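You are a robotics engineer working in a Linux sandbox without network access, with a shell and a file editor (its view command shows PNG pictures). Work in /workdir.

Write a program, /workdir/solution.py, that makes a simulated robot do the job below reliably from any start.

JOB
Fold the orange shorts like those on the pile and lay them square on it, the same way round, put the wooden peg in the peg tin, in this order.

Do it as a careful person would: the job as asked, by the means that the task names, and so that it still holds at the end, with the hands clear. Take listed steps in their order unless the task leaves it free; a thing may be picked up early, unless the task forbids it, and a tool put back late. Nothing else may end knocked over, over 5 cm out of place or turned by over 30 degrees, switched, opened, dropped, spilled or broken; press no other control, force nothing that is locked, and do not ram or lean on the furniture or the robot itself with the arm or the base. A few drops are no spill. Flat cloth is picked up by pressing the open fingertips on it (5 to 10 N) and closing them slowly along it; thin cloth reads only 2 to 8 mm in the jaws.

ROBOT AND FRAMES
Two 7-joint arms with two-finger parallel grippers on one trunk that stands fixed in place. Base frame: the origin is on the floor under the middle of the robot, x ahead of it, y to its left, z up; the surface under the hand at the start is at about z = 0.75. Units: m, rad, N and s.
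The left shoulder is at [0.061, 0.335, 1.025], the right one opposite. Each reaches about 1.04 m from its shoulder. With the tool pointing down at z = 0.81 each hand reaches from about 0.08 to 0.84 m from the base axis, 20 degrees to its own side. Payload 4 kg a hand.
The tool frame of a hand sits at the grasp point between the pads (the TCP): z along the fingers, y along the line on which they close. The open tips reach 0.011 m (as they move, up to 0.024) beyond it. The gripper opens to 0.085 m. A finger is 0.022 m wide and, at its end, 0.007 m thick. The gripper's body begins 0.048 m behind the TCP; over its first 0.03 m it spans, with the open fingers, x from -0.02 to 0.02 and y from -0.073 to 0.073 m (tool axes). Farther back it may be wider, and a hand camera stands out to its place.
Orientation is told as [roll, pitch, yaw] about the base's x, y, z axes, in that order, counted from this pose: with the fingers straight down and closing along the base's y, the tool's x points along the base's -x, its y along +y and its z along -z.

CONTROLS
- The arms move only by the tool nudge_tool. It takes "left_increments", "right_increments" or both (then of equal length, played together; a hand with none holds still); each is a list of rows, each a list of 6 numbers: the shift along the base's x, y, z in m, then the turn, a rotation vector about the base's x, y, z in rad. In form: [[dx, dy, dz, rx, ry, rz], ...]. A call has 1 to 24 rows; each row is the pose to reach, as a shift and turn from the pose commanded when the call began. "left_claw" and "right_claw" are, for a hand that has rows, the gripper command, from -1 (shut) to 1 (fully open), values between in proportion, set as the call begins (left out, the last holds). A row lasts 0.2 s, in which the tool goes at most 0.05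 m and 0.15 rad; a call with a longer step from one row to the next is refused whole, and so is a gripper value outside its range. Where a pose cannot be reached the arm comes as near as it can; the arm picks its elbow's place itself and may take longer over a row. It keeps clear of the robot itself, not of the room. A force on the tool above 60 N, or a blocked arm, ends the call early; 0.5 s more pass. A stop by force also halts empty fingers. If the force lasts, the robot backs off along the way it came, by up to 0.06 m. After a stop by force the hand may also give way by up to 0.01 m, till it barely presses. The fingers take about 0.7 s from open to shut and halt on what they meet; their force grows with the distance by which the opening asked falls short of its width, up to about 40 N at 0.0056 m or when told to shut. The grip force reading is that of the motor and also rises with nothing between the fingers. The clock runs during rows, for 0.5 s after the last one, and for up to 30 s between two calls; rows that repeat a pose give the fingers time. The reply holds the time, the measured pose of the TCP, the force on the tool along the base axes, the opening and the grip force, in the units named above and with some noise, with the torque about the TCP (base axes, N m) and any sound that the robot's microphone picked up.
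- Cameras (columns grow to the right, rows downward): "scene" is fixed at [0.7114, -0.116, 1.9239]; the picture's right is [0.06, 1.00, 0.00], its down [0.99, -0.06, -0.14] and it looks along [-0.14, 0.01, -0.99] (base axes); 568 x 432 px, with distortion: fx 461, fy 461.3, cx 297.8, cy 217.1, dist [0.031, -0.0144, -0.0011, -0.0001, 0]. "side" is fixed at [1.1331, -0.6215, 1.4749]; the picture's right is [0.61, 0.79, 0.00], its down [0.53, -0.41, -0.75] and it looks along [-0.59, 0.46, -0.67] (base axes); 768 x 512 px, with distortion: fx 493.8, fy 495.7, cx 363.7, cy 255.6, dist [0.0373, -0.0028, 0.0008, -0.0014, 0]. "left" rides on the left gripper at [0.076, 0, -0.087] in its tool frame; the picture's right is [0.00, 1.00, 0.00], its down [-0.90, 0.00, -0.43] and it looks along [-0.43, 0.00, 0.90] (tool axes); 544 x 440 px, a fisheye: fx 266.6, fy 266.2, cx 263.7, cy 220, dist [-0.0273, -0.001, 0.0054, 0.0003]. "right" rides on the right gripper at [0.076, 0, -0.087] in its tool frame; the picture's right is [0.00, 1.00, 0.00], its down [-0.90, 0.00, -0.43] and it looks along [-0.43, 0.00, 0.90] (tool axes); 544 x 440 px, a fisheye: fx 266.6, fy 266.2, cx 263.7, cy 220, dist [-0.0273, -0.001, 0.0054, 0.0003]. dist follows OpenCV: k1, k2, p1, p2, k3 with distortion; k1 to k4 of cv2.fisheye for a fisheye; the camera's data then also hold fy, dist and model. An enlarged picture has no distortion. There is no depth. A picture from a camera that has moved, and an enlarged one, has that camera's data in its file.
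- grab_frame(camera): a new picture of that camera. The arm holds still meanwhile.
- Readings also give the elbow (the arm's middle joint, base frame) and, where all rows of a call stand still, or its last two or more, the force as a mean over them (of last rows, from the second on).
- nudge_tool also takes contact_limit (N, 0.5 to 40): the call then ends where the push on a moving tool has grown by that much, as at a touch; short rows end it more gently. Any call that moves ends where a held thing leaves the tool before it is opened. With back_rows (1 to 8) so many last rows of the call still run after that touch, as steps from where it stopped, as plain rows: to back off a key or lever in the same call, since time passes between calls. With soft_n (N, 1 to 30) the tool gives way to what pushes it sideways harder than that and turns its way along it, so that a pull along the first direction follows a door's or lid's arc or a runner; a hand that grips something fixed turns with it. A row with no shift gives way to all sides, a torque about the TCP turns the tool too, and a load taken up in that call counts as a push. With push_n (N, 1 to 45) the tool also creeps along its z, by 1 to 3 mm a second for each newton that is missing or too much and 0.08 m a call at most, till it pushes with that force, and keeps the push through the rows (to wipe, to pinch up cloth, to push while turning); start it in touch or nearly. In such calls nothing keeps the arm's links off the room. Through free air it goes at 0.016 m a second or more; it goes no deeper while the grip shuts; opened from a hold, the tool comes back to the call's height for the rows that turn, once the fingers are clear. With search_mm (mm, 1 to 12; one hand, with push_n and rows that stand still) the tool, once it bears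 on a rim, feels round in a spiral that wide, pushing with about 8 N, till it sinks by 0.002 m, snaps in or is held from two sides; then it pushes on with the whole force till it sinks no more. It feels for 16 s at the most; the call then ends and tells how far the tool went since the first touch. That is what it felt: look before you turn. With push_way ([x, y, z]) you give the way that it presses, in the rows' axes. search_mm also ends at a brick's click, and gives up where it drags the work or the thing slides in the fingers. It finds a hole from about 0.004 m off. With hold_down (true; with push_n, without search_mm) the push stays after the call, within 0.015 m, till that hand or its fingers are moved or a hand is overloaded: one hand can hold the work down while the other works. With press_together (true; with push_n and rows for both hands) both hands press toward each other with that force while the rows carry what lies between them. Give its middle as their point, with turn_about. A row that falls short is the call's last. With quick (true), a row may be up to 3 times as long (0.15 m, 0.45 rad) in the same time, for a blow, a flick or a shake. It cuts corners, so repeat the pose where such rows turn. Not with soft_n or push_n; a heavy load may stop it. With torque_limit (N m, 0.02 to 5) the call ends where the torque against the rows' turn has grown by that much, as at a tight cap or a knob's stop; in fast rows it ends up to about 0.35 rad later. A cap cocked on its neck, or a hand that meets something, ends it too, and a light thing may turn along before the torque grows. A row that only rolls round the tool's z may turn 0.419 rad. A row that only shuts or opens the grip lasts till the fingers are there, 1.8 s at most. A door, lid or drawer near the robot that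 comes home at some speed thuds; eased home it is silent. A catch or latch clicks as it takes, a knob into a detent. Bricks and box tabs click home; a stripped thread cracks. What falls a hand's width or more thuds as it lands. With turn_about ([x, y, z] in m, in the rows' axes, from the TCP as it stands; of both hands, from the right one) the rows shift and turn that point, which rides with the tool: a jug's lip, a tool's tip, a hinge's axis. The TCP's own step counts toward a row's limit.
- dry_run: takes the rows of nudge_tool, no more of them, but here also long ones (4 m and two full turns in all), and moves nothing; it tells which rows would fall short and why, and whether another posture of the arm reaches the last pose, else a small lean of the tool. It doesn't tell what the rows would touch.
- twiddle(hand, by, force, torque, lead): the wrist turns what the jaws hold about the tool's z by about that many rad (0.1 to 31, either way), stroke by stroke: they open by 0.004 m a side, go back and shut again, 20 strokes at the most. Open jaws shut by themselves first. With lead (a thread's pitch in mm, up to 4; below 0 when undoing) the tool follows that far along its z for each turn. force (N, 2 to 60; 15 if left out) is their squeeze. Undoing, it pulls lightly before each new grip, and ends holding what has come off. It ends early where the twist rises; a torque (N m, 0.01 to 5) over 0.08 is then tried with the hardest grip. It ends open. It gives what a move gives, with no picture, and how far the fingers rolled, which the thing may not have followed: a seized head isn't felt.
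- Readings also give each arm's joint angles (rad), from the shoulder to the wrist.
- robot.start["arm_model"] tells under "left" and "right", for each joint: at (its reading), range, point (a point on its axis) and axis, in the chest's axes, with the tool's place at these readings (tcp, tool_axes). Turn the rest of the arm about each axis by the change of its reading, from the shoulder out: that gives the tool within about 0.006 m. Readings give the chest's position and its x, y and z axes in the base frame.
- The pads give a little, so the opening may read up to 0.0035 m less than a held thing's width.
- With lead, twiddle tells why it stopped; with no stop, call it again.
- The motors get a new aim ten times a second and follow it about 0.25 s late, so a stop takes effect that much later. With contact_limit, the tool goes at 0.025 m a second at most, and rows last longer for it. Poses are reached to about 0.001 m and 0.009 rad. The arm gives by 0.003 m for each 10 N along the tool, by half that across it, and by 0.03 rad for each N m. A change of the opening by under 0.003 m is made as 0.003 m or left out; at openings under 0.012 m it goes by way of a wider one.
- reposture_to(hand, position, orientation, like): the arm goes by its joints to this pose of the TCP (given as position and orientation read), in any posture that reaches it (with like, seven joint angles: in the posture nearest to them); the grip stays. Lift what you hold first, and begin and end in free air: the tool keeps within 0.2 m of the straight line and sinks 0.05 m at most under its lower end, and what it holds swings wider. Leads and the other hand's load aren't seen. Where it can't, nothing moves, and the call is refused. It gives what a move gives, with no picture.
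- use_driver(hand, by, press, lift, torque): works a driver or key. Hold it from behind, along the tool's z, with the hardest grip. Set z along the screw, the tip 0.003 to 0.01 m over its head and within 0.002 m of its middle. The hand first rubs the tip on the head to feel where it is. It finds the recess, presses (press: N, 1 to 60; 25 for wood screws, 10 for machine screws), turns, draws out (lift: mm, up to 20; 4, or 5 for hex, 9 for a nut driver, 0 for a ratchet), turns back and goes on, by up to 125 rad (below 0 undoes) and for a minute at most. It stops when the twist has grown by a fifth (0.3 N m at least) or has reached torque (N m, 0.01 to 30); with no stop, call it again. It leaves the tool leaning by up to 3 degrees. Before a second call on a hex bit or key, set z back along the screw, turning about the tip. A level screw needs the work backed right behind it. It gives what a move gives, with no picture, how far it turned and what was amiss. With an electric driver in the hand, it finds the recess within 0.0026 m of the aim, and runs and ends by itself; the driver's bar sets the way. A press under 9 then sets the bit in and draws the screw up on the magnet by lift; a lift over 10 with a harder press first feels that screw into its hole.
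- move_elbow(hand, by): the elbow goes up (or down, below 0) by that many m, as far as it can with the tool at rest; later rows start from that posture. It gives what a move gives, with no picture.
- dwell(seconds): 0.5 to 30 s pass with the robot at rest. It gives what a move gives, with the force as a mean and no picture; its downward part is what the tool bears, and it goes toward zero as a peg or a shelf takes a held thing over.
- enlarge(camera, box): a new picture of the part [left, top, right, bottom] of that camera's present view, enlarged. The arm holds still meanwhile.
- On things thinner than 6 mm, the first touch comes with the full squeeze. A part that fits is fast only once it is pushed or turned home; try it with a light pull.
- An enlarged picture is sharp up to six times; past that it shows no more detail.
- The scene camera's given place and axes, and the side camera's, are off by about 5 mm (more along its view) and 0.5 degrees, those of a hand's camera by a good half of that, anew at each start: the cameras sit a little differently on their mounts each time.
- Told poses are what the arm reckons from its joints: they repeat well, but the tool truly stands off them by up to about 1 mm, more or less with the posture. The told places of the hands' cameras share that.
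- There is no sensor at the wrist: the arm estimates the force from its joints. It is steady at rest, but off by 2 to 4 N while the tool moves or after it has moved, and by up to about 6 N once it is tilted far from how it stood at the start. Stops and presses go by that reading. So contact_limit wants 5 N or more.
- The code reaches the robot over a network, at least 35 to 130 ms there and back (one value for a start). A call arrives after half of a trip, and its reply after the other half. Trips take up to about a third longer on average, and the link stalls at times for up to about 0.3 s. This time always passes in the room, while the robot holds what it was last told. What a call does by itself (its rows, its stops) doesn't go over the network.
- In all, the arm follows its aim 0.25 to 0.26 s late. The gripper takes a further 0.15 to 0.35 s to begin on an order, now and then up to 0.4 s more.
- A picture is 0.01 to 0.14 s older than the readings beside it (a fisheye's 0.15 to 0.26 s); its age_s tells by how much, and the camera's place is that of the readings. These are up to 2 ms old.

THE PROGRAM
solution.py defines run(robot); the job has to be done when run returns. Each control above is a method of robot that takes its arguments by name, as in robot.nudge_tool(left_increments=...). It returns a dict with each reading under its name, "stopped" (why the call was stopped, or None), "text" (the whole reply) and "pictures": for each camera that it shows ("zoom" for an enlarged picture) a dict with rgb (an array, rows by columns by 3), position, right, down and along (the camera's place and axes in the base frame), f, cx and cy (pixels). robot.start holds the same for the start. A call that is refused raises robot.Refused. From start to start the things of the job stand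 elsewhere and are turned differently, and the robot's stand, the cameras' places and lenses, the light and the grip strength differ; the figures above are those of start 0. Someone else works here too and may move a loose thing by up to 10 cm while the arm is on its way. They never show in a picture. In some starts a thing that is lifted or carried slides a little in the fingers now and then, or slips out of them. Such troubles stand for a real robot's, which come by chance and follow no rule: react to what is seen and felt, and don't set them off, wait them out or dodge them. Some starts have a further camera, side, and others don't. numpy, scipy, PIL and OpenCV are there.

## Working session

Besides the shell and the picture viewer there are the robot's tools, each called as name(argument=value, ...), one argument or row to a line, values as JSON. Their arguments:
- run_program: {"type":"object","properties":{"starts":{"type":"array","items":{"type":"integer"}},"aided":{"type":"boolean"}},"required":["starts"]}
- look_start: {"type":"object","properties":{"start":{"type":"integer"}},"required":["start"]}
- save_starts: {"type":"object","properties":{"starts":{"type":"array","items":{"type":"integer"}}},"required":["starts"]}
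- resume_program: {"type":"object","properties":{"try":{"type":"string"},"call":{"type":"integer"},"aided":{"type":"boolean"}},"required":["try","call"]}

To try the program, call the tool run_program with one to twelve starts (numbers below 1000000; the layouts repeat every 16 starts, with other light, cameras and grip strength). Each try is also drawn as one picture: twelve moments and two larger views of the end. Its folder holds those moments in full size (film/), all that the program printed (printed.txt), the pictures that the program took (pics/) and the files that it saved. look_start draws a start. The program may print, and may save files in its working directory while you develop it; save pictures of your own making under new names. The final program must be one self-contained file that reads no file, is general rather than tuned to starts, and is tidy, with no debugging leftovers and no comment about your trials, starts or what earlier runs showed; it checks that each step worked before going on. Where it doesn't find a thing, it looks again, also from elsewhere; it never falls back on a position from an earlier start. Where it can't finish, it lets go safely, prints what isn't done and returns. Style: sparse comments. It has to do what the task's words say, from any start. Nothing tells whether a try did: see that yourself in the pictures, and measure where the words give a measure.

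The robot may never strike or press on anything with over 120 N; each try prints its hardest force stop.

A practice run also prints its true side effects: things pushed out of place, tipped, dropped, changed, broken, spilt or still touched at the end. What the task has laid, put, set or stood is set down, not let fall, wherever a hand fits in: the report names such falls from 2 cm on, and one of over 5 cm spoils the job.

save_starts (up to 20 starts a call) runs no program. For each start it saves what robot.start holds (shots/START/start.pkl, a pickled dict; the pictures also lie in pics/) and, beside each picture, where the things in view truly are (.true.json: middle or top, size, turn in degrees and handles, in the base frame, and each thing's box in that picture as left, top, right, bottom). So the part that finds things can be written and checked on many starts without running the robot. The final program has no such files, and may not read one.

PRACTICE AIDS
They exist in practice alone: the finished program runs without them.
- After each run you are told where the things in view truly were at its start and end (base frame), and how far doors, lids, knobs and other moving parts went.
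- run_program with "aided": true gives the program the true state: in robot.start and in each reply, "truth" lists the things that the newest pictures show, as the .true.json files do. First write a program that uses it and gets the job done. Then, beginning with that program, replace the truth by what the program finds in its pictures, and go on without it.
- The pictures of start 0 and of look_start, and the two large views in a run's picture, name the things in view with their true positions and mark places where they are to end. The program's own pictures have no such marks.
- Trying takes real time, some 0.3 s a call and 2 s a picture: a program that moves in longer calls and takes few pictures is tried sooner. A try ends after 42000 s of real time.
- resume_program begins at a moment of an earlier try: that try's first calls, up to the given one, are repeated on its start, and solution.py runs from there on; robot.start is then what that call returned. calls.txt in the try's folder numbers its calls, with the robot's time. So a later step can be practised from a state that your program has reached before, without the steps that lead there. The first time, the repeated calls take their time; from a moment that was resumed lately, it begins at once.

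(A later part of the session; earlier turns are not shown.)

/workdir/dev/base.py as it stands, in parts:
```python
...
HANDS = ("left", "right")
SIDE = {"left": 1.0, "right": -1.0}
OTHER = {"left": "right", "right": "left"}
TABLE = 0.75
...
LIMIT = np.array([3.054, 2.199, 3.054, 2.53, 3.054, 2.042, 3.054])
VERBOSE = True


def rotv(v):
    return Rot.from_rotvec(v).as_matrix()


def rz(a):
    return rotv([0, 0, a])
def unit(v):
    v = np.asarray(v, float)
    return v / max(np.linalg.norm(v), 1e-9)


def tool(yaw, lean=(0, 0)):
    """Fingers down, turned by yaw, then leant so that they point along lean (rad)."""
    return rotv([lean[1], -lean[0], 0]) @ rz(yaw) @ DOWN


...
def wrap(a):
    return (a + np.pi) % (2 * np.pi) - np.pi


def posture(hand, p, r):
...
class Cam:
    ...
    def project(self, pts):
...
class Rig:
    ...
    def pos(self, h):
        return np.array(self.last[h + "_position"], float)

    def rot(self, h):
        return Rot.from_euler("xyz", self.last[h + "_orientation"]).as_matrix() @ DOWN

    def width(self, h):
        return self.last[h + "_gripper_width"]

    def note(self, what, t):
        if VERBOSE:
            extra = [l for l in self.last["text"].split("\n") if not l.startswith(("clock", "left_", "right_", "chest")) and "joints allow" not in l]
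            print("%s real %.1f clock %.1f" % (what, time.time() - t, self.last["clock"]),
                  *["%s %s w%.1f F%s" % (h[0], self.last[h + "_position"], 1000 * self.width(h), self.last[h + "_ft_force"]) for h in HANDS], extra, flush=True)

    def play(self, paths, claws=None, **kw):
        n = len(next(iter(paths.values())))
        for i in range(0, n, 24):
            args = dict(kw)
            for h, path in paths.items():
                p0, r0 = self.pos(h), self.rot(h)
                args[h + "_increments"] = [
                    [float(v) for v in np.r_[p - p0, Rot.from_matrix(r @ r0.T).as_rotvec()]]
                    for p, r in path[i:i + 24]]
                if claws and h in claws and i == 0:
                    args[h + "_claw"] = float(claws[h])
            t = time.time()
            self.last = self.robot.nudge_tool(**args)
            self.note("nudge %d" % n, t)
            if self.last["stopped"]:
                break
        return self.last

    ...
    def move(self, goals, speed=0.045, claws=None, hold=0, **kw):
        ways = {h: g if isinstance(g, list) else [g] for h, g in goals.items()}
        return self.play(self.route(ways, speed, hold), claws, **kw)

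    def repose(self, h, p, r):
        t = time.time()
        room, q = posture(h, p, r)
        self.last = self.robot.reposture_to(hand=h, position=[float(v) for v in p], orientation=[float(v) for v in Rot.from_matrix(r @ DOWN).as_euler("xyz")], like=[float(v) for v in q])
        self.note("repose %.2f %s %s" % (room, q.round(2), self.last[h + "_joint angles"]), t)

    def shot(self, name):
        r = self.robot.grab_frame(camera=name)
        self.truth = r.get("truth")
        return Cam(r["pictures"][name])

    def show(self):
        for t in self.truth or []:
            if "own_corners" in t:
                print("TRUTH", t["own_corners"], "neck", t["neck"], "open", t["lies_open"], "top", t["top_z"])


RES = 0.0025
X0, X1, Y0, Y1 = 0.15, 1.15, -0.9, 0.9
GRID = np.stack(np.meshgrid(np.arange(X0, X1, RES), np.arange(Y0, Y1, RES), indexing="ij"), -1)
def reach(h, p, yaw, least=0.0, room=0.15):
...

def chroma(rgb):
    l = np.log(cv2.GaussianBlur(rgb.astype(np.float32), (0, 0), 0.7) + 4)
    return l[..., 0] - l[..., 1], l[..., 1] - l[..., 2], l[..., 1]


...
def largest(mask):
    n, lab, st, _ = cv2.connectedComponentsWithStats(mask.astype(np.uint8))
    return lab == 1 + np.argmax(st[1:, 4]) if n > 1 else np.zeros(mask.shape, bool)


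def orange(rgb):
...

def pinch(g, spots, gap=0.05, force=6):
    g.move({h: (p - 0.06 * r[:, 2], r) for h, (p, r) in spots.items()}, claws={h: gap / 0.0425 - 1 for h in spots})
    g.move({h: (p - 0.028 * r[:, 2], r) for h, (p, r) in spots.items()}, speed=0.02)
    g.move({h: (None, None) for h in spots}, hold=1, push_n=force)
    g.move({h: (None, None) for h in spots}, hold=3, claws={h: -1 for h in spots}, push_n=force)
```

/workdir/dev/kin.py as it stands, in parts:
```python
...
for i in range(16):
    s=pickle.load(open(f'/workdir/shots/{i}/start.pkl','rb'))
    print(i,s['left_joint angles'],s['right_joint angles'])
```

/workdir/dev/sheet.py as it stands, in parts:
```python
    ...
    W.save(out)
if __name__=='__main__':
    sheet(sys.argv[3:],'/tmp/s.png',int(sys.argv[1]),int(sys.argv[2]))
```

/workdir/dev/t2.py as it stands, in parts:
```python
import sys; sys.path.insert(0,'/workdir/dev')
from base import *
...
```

View /tmp/s.png

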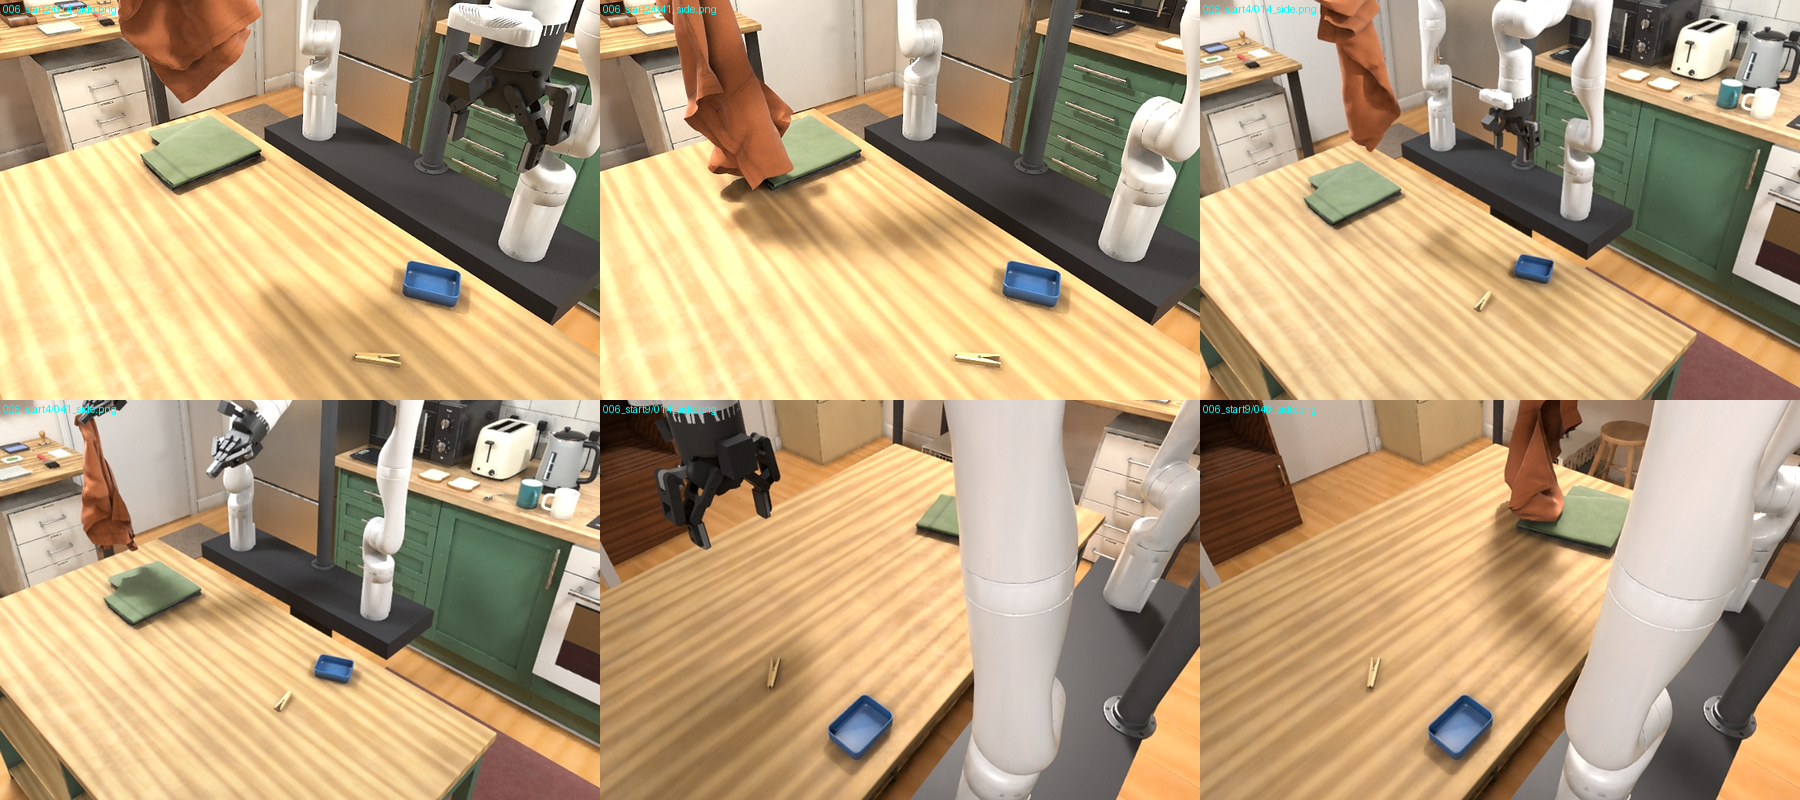

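View /tmp/s2.png

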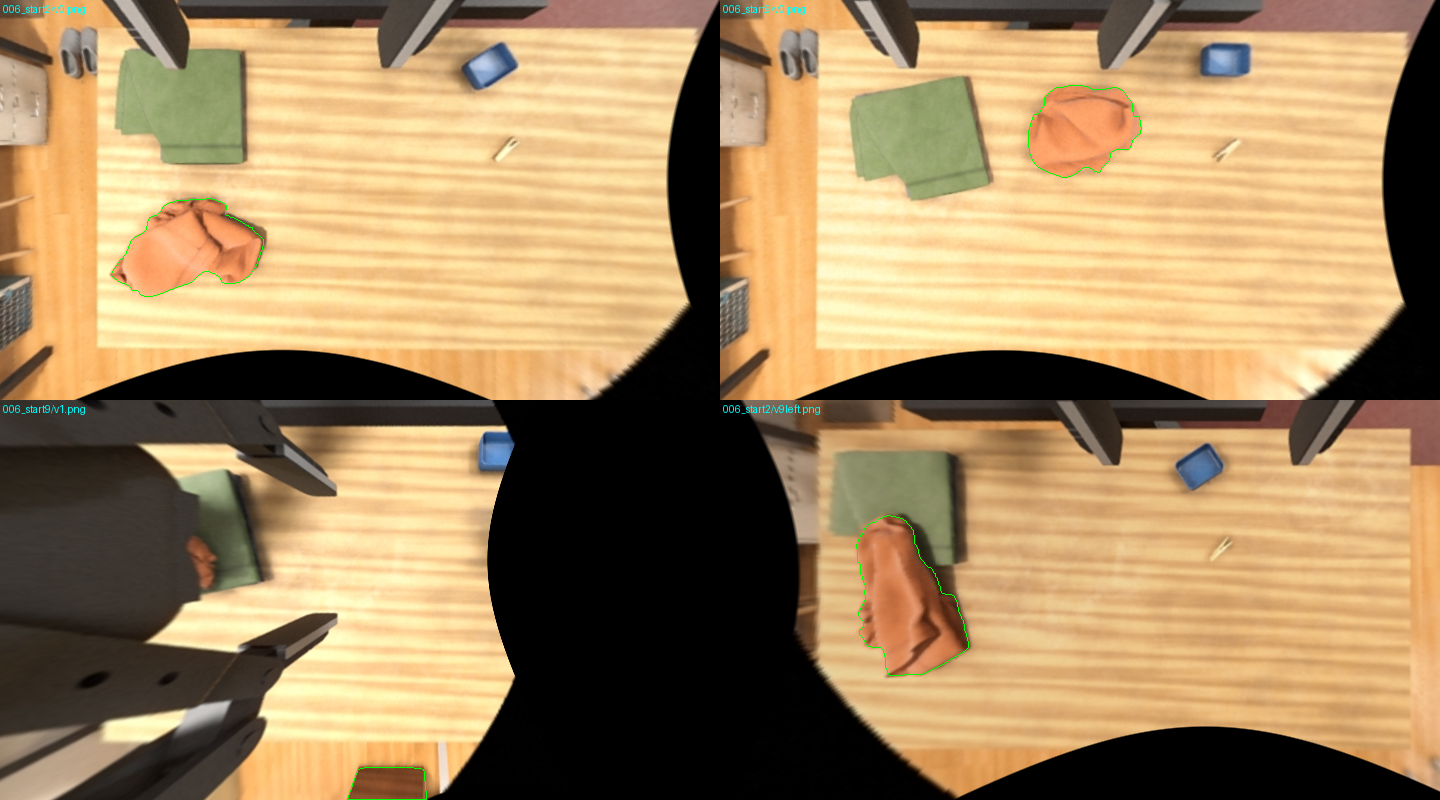

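```bash
cd /workdir; python3 - <<'EOF'
s=open('dev/base.py').read()
s=s[:s.index('def pinch(g')]
s=s.replace('''            print("%s real %.1f clock %.1f" % (what, time.time() - t, self.last["clock"]),
                  *["%s %s w%.1f F%s" % (h[0], self.last[h + "_position"], 1000 * self.width(h), self.last[h + "_ft_force"]) for h in HANDS], extra, flush=True)''',
'''            log("%s %.0fs t%.1f" % (what, time.time() - t, self.last["clock"]),
                  *["%s %s w%.1f F%.0f" % (h[0], self.pos(h).round(3), 1000 * self.width(h), np.linalg.norm(self.last[h + "_ft_force"])) for h in HANDS], *[e[:170] for e in extra if "mean force" not in e])''')
s=s.replace('''print("TRUTH", t["own_corners"], "neck", t["neck"], "open", t["lies_open"], "top", t["top_z"])''','''log("TRUTH", t["own_corners"], "neck", t["neck"], "open", t["lies_open"], "top", t["top_z"])
                return t''')
s=s.replace('VERBOSE = True\n','''VERBOSE = True
PI = np.pi


def log(*a):
    with open("log.txt", "a") as f:
        print(*a, file=f)
''')
s+='''
def tip_length(gap):
    return float(np.sqrt(0.0572 ** 2 - (gap / 2 - 0.006) ** 2) - 0.0329)


def grasp_rot(h, p, closing, strict=0.5, max_lean=0.75):
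    """Tool orientation with level fingertips at p that closes as nearly along `closing` as reach allows."""
    best = None
    want = np.arctan2(closing[1], closing[0]) - PI / 2
    out = np.array(p[:2]) - [0.06, 0.33 * SIDE[h]]
    natural = PI + np.arctan2(out[1], out[0])
    for off in np.radians(np.arange(-180, 180, 15)):
        yaw = want + off
        miss = abs(wrap(2 * off)) / 2
        away = abs(wrap(yaw - natural))
        if away > 2.1:
            continue
        ax = np.array([np.cos(yaw), np.sin(yaw)])
        ax *= np.sign(ax @ out)
        for lean in np.arange(0, max_lean + 0.01, 0.075):
            cost = lean + strict * miss + 0.1 * away
            if best and cost >= best[0]:
                break
            r = tool(yaw, ax * lean)
            if min(posture(h, np.array(p) - d * r[:, 2], r)[0] for d in (0.015, 0.06)) > 0.1:
                best = cost, r
    return best


def pinch(g, spots, gap=0.05, force=6, clear=0.025):
    ext = tip_length(gap)
    at = {}
    for h, (p, r) in spots.items():
        low = -np.sign(r[2, 0]) * r[:, 0] * min(1.0, abs(r[2, 0]) / 0.3)
        q = np.array(p) - ext * r[:, 2] - 0.005 * low
        q[2] = p[2] - ext * r[2, 2] + 0.011 * abs(r[2, 0])
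        at[h] = q, r
    g.move({h: [(q + [0, 0, clear + 0.06], r), (q + [0, 0, clear], r)] for h, (q, r) in at.items()}, claws={h: gap / 0.0425 - 1 for h in at})
    g.move({h: (q - [0, 0, 0.001], r) for h, (q, r) in at.items()}, contact_limit=force)
    g.move({h: (None, None) for h in at}, hold=2, claws={h: -1 for h in at}, push_n=force)
    return {h: g.width(h) > 0.0008 for h in at}


def survey_pose(h):
    return np.array([0.47, 0.2 * SIDE[h], 1.25]), tool(PI, (0.3, 0))


def park_pose(h):
    return np.array([0.38, 0.5 * SIDE[h], 1.15]), tool(PI)


def seen(cam, z=TABLE):
    uv = cam.project(np.dstack([GRID, np.full(GRID.shape[:2], z)])).astype(np.float32)
    rgb = cv2.remap(cam.rgb, uv[..., 0], uv[..., 1], cv2.INTER_LINEAR)
    rg, gb, g = chroma(rgb)
    inside = (uv[..., 0] > 2) & (uv[..., 1] > 2) & (uv[..., 0] < cam.rgb.shape[1] - 3) & (uv[..., 1] < cam.rgb.shape[0] - 3)
    inside &= np.linalg.norm(uv - cam.c, axis=-1) < 1.07 * cam.f[0]
    hand = (uv[..., 1] > cam.c[1] + 15) & (np.abs(rg) + np.abs(gb) < 0.4) & (g < 5.2)
    hand = cv2.dilate(hand.astype(np.uint8), np.ones((9, 9))) > 0
    return rgb, inside & ~hand


def cloth_mask(views):
    yes = np.zeros(GRID.shape[:2], bool)
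    no = yes.copy()
    for rgb, valid in views:
        m = orange(rgb)
        yes |= m & valid
        no |= ~m & valid
    return largest(yes & ~no & (GRID[..., 0] < 1.1))


def outline(mask):
    c = max(cv2.findContours(mask.astype(np.uint8), cv2.RETR_EXTERNAL, cv2.CHAIN_APPROX_NONE)[0], key=len)[:, 0]
    return c[:, ::-1]


def corners(mask, radius=0.04):
    n = int(radius / RES)
    yy, xx = np.mgrid[-n:n + 1, -n:n + 1]
    disc = (xx ** 2 + yy ** 2 <= n * n).astype(np.float32)
    disc /= disc.sum()
    m = mask.astype(np.float32)
    c = outline(mask)
    cover, di, dj = (cv2.filter2D(m, -1, disc * w.astype(np.float32))[c[:, 0], c[:, 1]] for w in (1 + 0 * xx, yy, xx))
    pts = GRID[c[:, 0], c[:, 1]]
    found = []
    for k in np.argsort(cover):
        if cover[k] > 0.46:
            break
        if all(np.linalg.norm(pts[k] - f[0]) > radius for f in found):
            found.append((pts[k], unit([di[k], dj[k]]), float(cover[k])))
    return found


def save(name, img, m=None, marks=(), truth=None):
    img = np.ascontiguousarray(img.copy())
    px = lambda p: (int((p[1] - Y0) / RES), int((p[0] - X0) / RES))
    if m is not None:
        cv2.drawContours(img, cv2.findContours(m.astype(np.uint8), cv2.RETR_LIST, cv2.CHAIN_APPROX_NONE)[0], -1, (0, 255, 0), 1)
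    for p in marks:
        cv2.circle(img, px(p), 4, (0, 0, 255), 1)
    if truth:
        for n, p in zip("HHWWN", truth["own_corners"] + [truth["neck"]]):
            cv2.circle(img, px(p), 2, (255, 255, 255), -1)
            cv2.putText(img, n, px(p), 0, 0.45, (0, 0, 0), 1)
    cv2.imwrite(name + ".png", img[..., ::-1])
'''
open('dev/base.py','w').write(s)
EOF
cat > solution.py <<'EOF'
import sys; sys.path.insert(0,'/workdir/dev')
from base import *
import pickle
N=[0]
def look(g, zoom=True):
    g.move({h:survey_pose(h) for h in HANDS})
    cams=[g.shot(h) for h in HANDS]; t=g.show()
    views=[seen(c) for c in cams]; m=cloth_mask(views)
    c=GRID[m].mean(0); k=0 if c[1]>0 else 1
    save('v%d'%N[0],views[k][0],m,[f[0] for f in corners(m)],t)
    pickle.dump(t,open('t%d.pkl'%N[0],'wb')); N[0]+=1
    if zoom:
        for cam,h in zip(cams,HANDS):
            uv=cam.project(np.c_[GRID[m],np.full(m.sum(),TABLE)]); lo=np.maximum(uv.min(0)-8,0); hi=np.minimum(uv.max(0)+8,[543,439])
            g.robot.enlarge(camera=h,box=[int(v) for v in np.r_[lo,hi]])
    return m,t

def best_grasp(h,f,inset=0.022):
    p=np.r_[f[0]+inset*f[1],TABLE]
    b=grasp_rot(h,p,[-f[1][1],f[1][0]],0.15)
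    return None if b is None else (b[0],h,p,b[1])

def release(g,hands):
    g.move({h:(None,None) for h in hands},claws={h:0.2 for h in hands})
    g.move({h:(g.pos(h)-0.08*g.rot(h)[:,2],None) for h in hands})

def strip(g,h,p,r,clear):
    s=SIDE[h]
    g.move({h:(p+[0,0,0.2],r),OTHER[h]:park_pose(OTHER[h])})
    ok=pinch(g,{h:(p,r)},clear=clear)
    if not ok[h]:
        release(g,[h]); return False
    q=g.pos(h); q[2]=1.15; q[:2]+=0.3*(np.array([0.68,-s*0.1])-q[:2])
    T=[0.68,-s*0.12,1.5]; M=[0.76,s*0.1,1.2]; E=[0.78,s*0.5,0.80]
    g.move({h:[(q,reach(h,q,PI,0.3)),(T,reach(h,T,PI,1.0))]},hold=2)
    g.shot("scene"); g.show()
    g.move({h:[(M,reach(h,M,PI,0.6)),(E,reach(h,E,PI))]})
    release(g,[h])
    return True

def spread(g,fa,fb,span,top,near,outward):
    fa,fb=sorted([fa,fb],key=lambda f:-f[0][1])
    gs={h:best_grasp(h,f) for h,f in zip(HANDS,(fa,fb))}
    if None in gs.values(): log("unreachable"); return False
    g.move({h:(v[2]+[0,0,0.2],v[3]) for h,v in gs.items()})
    ok=pinch(g,{h:(v[2],v[3]) for h,v in gs.items()})
    if not all(ok.values()):
        release(g,HANDS); return False
    yc=0.0
    mid=(g.pos("left")+g.pos("right"))/2
    def at(x,z,least,y=yc,w=span): return {h:([x,y+SIDE[h]*w/2,z],tool(PI,(least,0))) for h in HANDS}
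    d=min(span,np.linalg.norm(g.pos("left")-g.pos("right")))
    way=[at(min(mid[0],0.7),1.1,0.4,mid[1]/2,d),at(0.65,top,0.9)]
    g.move({h:[w[h] for w in way] for h in HANDS},hold=2)
    g.shot("scene"); g.show()
    if outward: way=[at(near,1.27,0.5),at(near+0.47,0.80,0.6)]
    else: way=[at(near+0.5,1.27,1.1),at(near,0.785,0.0)]
    g.move({h:[w[h] for w in way] for h in HANDS})
    release(g,HANDS)
    return True

def run(robot):
    t0=time.time()
    g = Rig(robot)
    for h in HANDS: g.repose(h,*park_pose(h))
    m,t=look(g)
    opts=[(f[2]+0.1*b[0],b) for f in corners(m)[:4] for h in HANDS for b in [best_grasp(h,f)] if b]
    _,h,p,r=min(opts,key=lambda o:o[0])[1]
    strip(g,h,p,r,0.05)
    m,t=look(g)
    f=max(corners(m),key=lambda f:-SIDE[h]*f[0][1])
    _,h,p,r=min([b for k in HANDS for b in [best_grasp(k,f)] if b],key=lambda b:b[0]-0.2*(b[1]!=h))
    strip(g,h,p,r,0.03)
    m,t=look(g)
    cs=corners(m)
    spread(g,max(cs,key=lambda f:f[0][1]),min(cs,key=lambda f:f[0][1]),0.54,1.35,0.42,True)
    m,t=look(g)
    cs=corners(m)
    fs=[min(cs,key=lambda f:np.linalg.norm(f[0]-w[:2])) for w in t["own_corners"][2:]]
    if all(np.linalg.norm(f[0]-w[:2])<0.035 for f,w in zip(fs,t["own_corners"][2:])):
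        spread(g,*fs,0.34,1.35,0.42,False)
        m,t=look(g)
    print("total real",time.time()-t0)
EOF
cat > dev/fake.py <<'EOF'
import pickle,numpy as np,sys,runpy,os
from scipy.spatial.transform import Rotation as Rot
sys.path.insert(0,'/workdir/dev')
import base,json,glob
from PIL import Image
def loadpic(f):
    d=json.load(open(f[:-4]+'.json')); d['rgb']=np.array(Image.open(f).convert('RGB')); return d
class Fake:
    class Refused(Exception): pass
    def __init__(s,i,pic):
        s.start=pickle.load(open(f'/workdir/shots/{i}/start.pkl','rb')); s.st=dict(s.start); s.pic=loadpic(pic)
        s.truth=json.load(open(f'/workdir/shots/{i}/pics/000_scene.true.json'))['things']; s.st['text']=''
    def nudge_tool(s,**k):
        s.st=dict(s.st)
        for h in base.HANDS:
            if h+'_increments' in k:
                rows=np.array(k[h+'_increments']); assert len(rows)<=24
                p0=np.array(s.st[h+'_position']); r0=Rot.from_euler('xyz',s.st[h+'_orientation'])
                assert np.linalg.norm(np.diff(np.r_[[np.zeros(3)],rows[:,:3]],axis=0),axis=1).max()<=(0.15 if k.get('quick') else 0.05)
                rooms=[base.posture(h,p0+r[:3],(Rot.from_rotvec(r[3:])*r0).as_matrix()@base.DOWN)[0] for r in rows]
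                if min(rooms)<0.03: print('TIGHT',h,np.round(min(rooms),2),(p0+rows[np.argmin(rooms),:3]).round(2))
                s.st[h+'_position']=list(p0+rows[-1,:3]); s.st[h+'_orientation']=list((Rot.from_rotvec(rows[-1,3:])*r0).as_euler('xyz'))
                if h+'_claw' in k: s.st[h+'_gripper_width']=max(0.004,(k[h+'_claw']+1)*0.0425)
        s.st['clock']+=0.5+0.2*len(rows)
        return s.st
    def reposture_to(s,hand,position,orientation,like):
        s.st=dict(s.st); s.st[hand+'_position']=position; s.st[hand+'_orientation']=orientation; return s.st
    def grab_frame(s,camera): return {'pictures':{camera:s.pic},'truth':s.truth}
    def enlarge(s,camera,box): return {'pictures':{'zoom':s.pic},'truth':s.truth}
    def dwell(s,seconds): return s.st
if __name__=='__main__':
    os.makedirs('/tmp/fk',exist_ok=True); os.chdir('/tmp/fk')
    r=Fake(int(sys.argv[1]),sys.argv[2]); runpy.run_path('/workdir/solution.py')['run'](r); print('clock',r.st['clock'])
EOF
python3 dev/fake.py 9 /workdir/runs/006_start9/pics/$(ls runs/006_start9/pics | grep right.png | sed -n 2p); python3 dev/fake.py 2 /workdir/runs/006_start2/pics/$(ls runs/006_start2/pics | grep right.png | sed -n 2p)
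```

```text
total real 1.0183312892913818
clock 83.60000000000001
TIGHT right -0.1 [ 0.83 -0.6   0.95]
TIGHT right -0.01 [ 0.83 -0.6   0.92]
TIGHT right -0.07 [ 0.75 -0.26  0.95]
TIGHT right 0.03 [ 0.75 -0.26  0.91]
TIGHT left -0.1 [ 0.75 -0.26  0.95]
TIGHT right -0.1 [ 0.83 -0.6   0.95]
TIGHT left -0.02 [ 0.75 -0.26  0.92]
TIGHT right -0.02 [ 0.83 -0.6   0.92]
TIGHT left -0.04 [ 0.7  -0.04  1.1 ]
total real 1.1637094020843506
clock 65.30000000000001
```

```bash
cd /workdir; python3 - <<'EOF'
s=open('dev/base.py').read()
s=s.replace('''def chroma(rgb):''','''def ease(h, p, r, room=0.12):
    """r, leant away from the shoulder by as little as makes p reachable."""
    out = unit(np.array(p[:2]) - [0.06, 0.33 * SIDE[h]])
    best = None
    for a in np.arange(0, 1.5, 0.04):
        leant = rotv([out[1] * a, -out[0] * a, 0]) @ r
        m = posture(h, p, leant)[0]
        if m >= room:
            return np.array(p, float), leant
        if best is None or m > best[0]:
            best = m, leant
    return np.array(p, float), best[1]


def chroma(rgb):''')
s=s.replace("[(q + [0, 0, clear + 0.06], r), (q + [0, 0, clear], r)]","[ease(h, q + [0, 0, clear + 0.06], r), (q + [0, 0, clear], r)]")
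s=s.replace("posture(h, np.array(p) - d * r[:, 2], r)[0] for d in (0.015, 0.06)","posture(h, np.array(p) - 0.02 * r[:, 2] + [0, 0, d], r)[0] for d in (0.0, 0.04)")
open('dev/base.py','w').write(s)
s=open('solution.py').read()
s=s.replace("{h:(p+[0,0,0.2],r),","{h:ease(h,p+[0,0,0.2],r),").replace("{h:(v[2]+[0,0,0.2],v[3]) for","{h:ease(h,v[2]+[0,0,0.2],v[3]) for")
s=s.replace("{h:([x,y+SIDE[h]*w/2,z],tool(PI,(least,0))) for","{h:ease(h,[x,y+SIDE[h]*w/2,z],tool(PI,(least,0))) for")
open('solution.py','w').write(s)
EOF
python3 dev/fake.py 9 /workdir/runs/006_start9/pics/$(ls runs/006_start9/pics | grep right.png | sed -n 2p); python3 dev/fake.py 2 /workdir/runs/006_start2/pics/$(ls runs/006_start2/pics | grep right.png | sed -n 2p)
```

```text
total real 1.065476655960083
clock 83.60000000000001
total real 1.2300338745117188
clock 65.30000000000001
```

run_program(
  starts=[0,1,3,4,7,10,13,14],
  aided=true,
)

```text
start 0: the program ran to its end; ended at 100 s after 49 calls; force stops 0; side effects: none; picture: runs/007_start0/film.png
truly, at the start (base frame, m): orange walking shorts middle [0.82, -0.479, 0.778], its own corners (two of the hem, then the upper outer ends) [[0.859, -0.497, 0.751], [0.842, -0.406, 0.751], [0.854, -0.391, 0.794], [0.89, -0.514, 0.76]], the middle of its top edge [0.82, -0.395, 0.801], 22% lying open; wooden peg middle [0.573, 0.29, 0.755], turned 28.0 degrees; peg tin top [0.43, 0.338, 0.754], turned 90.0 degrees; folded shorts middle [0.483, -0.472, 0.774], turned -93.0 degrees; folded shorts middle [0.463, -0.481, 0.758], turned -95.0 degrees; peg tin middle [0.43, 0.338, 0.765], turned 90.0 degrees
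truly, at the end (base frame, m): orange walking shorts middle [0.786, 0.047, 0.759], its own corners (two of the hem, then the upper outer ends) [[0.867, -0.307, 0.771], [0.513, 0.164, 0.755], [0.923, 0.309, 0.772], [0.697, 0.076, 0.752]], the middle of its top edge [0.839, 0.207, 0.752], 60% lying open; wooden peg middle [0.573, 0.29, 0.755], turned 28.0 degrees; peg tin top [0.43, 0.338, 0.754], turned 90.0 degrees
total real 1185.8259632587433

start 1: the program ran to its end; ended at 134 s after 63 calls; force stops 0; side effects: none; picture: runs/007_start1/film.png
truly, at the start (base frame, m): orange walking shorts middle [0.473, 0.053, 0.782], its own corners (two of the hem, then the upper outer ends) [[0.418, 0.074, 0.751], [0.435, -0.055, 0.751], [0.553, -0.067, 0.752], [0.569, 0.084, 0.753]], the middle of its top edge [0.498, -0.024, 0.752], 18% lying open; wooden peg middle [0.506, 0.394, 0.755], turned 15.0 degrees; peg tin top [0.344, 0.449, 0.754], turned -73.0 degrees; peg tin middle [0.344, 0.449, 0.765], turned -73.0 degrees
truly, at the end (base frame, m): orange walking shorts middle [0.577, 0.012, 0.758], its own corners (two of the hem, then the upper outer ends) [[0.811, 0.249, 0.752], [0.798, -0.262, 0.764], [0.349, -0.17, 0.772], [0.367, 0.16, 0.786]], the middle of its top edge [0.361, -0.019, 0.759], 85% lying open; wooden peg middle [0.506, 0.394, 0.755], turned 15.0 degrees; peg tin top [0.344, 0.449, 0.754], turned -73.0 degrees
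total real 1463.4442842006683

start 3: the program ran to its end; ended at 102 s after 49 calls; force stops 0; side effects: none; picture: runs/007_start3/film.png
truly, at the start (base frame, m): orange walking shorts middle [0.755, -0.339, 0.778], its own corners (two of the hem, then the upper outer ends) [[0.794, -0.356, 0.751], [0.775, -0.265, 0.751], [0.787, -0.25, 0.794], [0.825, -0.373, 0.76]], the middle of its top edge [0.753, -0.255, 0.801], 22% lying open; wooden peg middle [0.512, 0.465, 0.755], turned -6.0 degrees; peg tin top [0.322, 0.396, 0.754], turned -94.0 degrees; folded shorts middle [0.424, -0.332, 0.774], turned -90.0 degrees; folded shorts middle [0.404, -0.345, 0.758], turned -93.0 degrees; peg tin middle [0.322, 0.396, 0.765], turned -94.0 degrees
truly, at the end (base frame, m): orange walking shorts middle [0.799, 0.053, 0.763], its own corners (two of the hem, then the upper outer ends) [[0.875, -0.27, 0.782], [0.586, 0.083, 0.751], [0.819, 0.3, 0.756], [0.779, 0.115, 0.754]], the middle of its top edge [0.909, 0.254, 0.751], 60% lying open; wooden peg middle [0.512, 0.465, 0.755], turned -6.0 degrees; peg tin top [0.322, 0.396, 0.754], turned -94.0 degrees
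total real 1183.626693725586

start 4: the program ran to its end; ended at 115 s after 60 calls; force stops 0; side effects: none; picture: runs/007_start4/film.png
truly, at the start (base frame, m): orange walking shorts middle [0.537, 0.026, 0.782], its own corners (two of the hem, then the upper outer ends) [[0.592, 0.006, 0.751], [0.575, 0.135, 0.751], [0.457, 0.147, 0.752], [0.441, -0.004, 0.753]], the middle of its top edge [0.512, 0.103, 0.752], 18% lying open; wooden peg middle [0.572, 0.423, 0.755], turned -163.0 degrees; peg tin top [0.39, 0.439, 0.754], turned -64.0 degrees; peg tin middle [0.39, 0.439, 0.765], turned -64.0 degrees
truly, at the end (base frame, m): orange walking shorts middle [0.746, 0.002, 0.761], its own corners (two of the hem, then the upper outer ends) [[0.918, -0.282, 0.751], [0.914, 0.283, 0.757], [0.506, 0.142, 0.757], [0.543, -0.131, 0.759]], the middle of its top edge [0.624, 0.007, 0.752], 71% lying open; wooden peg middle [0.572, 0.423, 0.755], turned -163.0 degrees; peg tin top [0.39, 0.439, 0.754], turned -64.0 degrees
total real 1245.2813873291016

start 7: the program ran to its end; ended at 102 s after 49 calls; force stops 0; side effects: none; picture: runs/007_start7/film.png
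truly, at the start (base frame, m): orange walking shorts middle [0.523, 0.103, 0.782], its own corners (two of the hem, then the upper outer ends) [[0.468, 0.124, 0.751], [0.485, -0.005, 0.751], [0.603, -0.017, 0.752], [0.619, 0.134, 0.753]], the middle of its top edge [0.548, 0.026, 0.752], 18% lying open; wooden peg middle [0.578, 0.468, 0.755], turned 113.0 degrees; peg tin top [0.415, 0.381, 0.754], turned -104.0 degrees; peg tin middle [0.415, 0.381, 0.765], turned -104.0 degrees
truly, at the end (base frame, m): orange walking shorts middle [0.817, 0.031, 0.761], its own corners (two of the hem, then the upper outer ends) [[0.916, -0.32, 0.757], [0.617, 0.124, 0.751], [0.911, 0.298, 0.769], [0.684, 0.034, 0.777]], the middle of its top edge [0.783, 0.169, 0.759], 54% lying open; wooden peg middle [0.578, 0.468, 0.755], turned 113.0 degrees; peg tin top [0.415, 0.381, 0.754], turned -104.0 degrees
total real 1187.8348724842072

start 10: the program ran to its end; ended at 126 s after 63 calls; force stops 0; side effects: none; picture: runs/007_start10/film.png
truly, at the start (base frame, m): orange walking shorts middle [0.487, -0.123, 0.782], its own corners (two of the hem, then the upper outer ends) [[0.542, -0.144, 0.751], [0.525, -0.015, 0.751], [0.407, -0.003, 0.752], [0.391, -0.154, 0.753]], the middle of its top edge [0.462, -0.046, 0.752], 18% lying open; wooden peg middle [0.48, 0.279, 0.755], turned 61.0 degrees; peg tin top [0.346, 0.193, 0.754], turned -119.0 degrees; peg tin middle [0.346, 0.193, 0.765], turned -119.0 degrees; folded shorts middle [0.471, -0.492, 0.774], turned -106.0 degrees
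truly, at the end (base frame, m): orange walking shorts middle [0.572, 0.004, 0.761], its own corners (two of the hem, then the upper outer ends) [[0.458, -0.173, 0.756], [0.847, 0.206, 0.752], [0.401, 0.165, 0.771], [0.404, -0.175, 0.789]], the middle of its top edge [0.407, -0.013, 0.752], 59% lying open; wooden peg middle [0.48, 0.279, 0.755], turned 61.0 degrees; peg tin top [0.346, 0.193, 0.754], turned -119.0 degrees
total real 1489.2739884853363

start 13: the program ran to its end; ended at 127 s after 63 calls; force stops 0; side effects: none; picture: runs/007_start13/film.png
truly, at the start (base frame, m): orange walking shorts middle [0.753, -0.376, 0.778], its own corners (two of the hem, then the upper outer ends) [[0.791, -0.398, 0.751], [0.781, -0.305, 0.751], [0.795, -0.291, 0.794], [0.82, -0.418, 0.76]], the middle of its top edge [0.761, -0.293, 0.801], 22% lying open; wooden peg middle [0.446, 0.311, 0.755], turned -61.0 degrees; peg tin top [0.316, 0.369, 0.754], turned -88.0 degrees; folded shorts middle [0.429, -0.438, 0.774], turned -85.0 degrees; folded shorts middle [0.412, -0.45, 0.758], turned -87.0 degrees; peg tin middle [0.316, 0.369, 0.765], turned -88.0 degrees
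truly, at the end (base frame, m): orange walking shorts middle [0.54, -0.064, 0.763], its own corners (two of the hem, then the upper outer ends) [[0.836, -0.216, 0.752], [0.566, -0.093, 0.751], [0.407, 0.177, 0.767], [0.435, -0.169, 0.765]], the middle of its top edge [0.425, 0.0, 0.76], 37% lying open; wooden peg middle [0.446, 0.311, 0.755], turned -61.0 degrees; peg tin top [0.316, 0.369, 0.754], turned -88.0 degrees
total real 1464.9785640239716

start 14: the program ran to its end; ended at 101 s after 49 calls; force stops 0; side effects: none; picture: runs/007_start14/film.png
truly, at the start (base frame, m): orange walking shorts middle [0.759, -0.374, 0.778], its own corners (two of the hem, then the upper outer ends) [[0.796, -0.397, 0.751], [0.789, -0.304, 0.751], [0.803, -0.291, 0.794], [0.824, -0.418, 0.76]], the middle of its top edge [0.769, -0.291, 0.801], 22% lying open; wooden peg middle [0.491, 0.356, 0.755], turned -163.0 degrees; peg tin top [0.312, 0.376, 0.754], turned -109.0 degrees; folded shorts middle [0.431, -0.447, 0.774], turned -88.0 degrees; folded shorts middle [0.412, -0.461, 0.758], turned -91.0 degrees; peg tin middle [0.312, 0.376, 0.765], turned -109.0 degrees
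truly, at the end (base frame, m): orange walking shorts middle [0.816, 0.039, 0.763], its own corners (two of the hem, then the upper outer ends) [[0.868, -0.287, 0.786], [0.604, 0.117, 0.751], [0.961, 0.307, 0.774], [0.743, 0.077, 0.756]], the middle of its top edge [0.894, 0.18, 0.752], 53% lying open; wooden peg middle [0.491, 0.356, 0.755], turned -163.0 degrees; peg tin top [0.312, 0.376, 0.754], turned -109.0 degrees
total real 1246.6339807510376
```

```bash
cd /workdir; python3 - <<'EOF'
import glob
from PIL import Image,ImageDraw
rs=sorted(glob.glob('runs/007*'))
W=Image.new('RGB',(5*400,len(rs)*240))
for i,r in enumerate(rs):
    for j in range(5):
        try: im=Image.open(f'{r}/v{j}.png').crop((70,20,650,370)).resize((400,240),Image.LANCZOS)
        except: continue
        ImageDraw.Draw(im).text((3,3),r[5:]+f' v{j}',fill=(0,255,255)); W.paste(im,(j*400,i*240))
W.save('/tmp/s.png')
EOF
```

```text
(no output)
```

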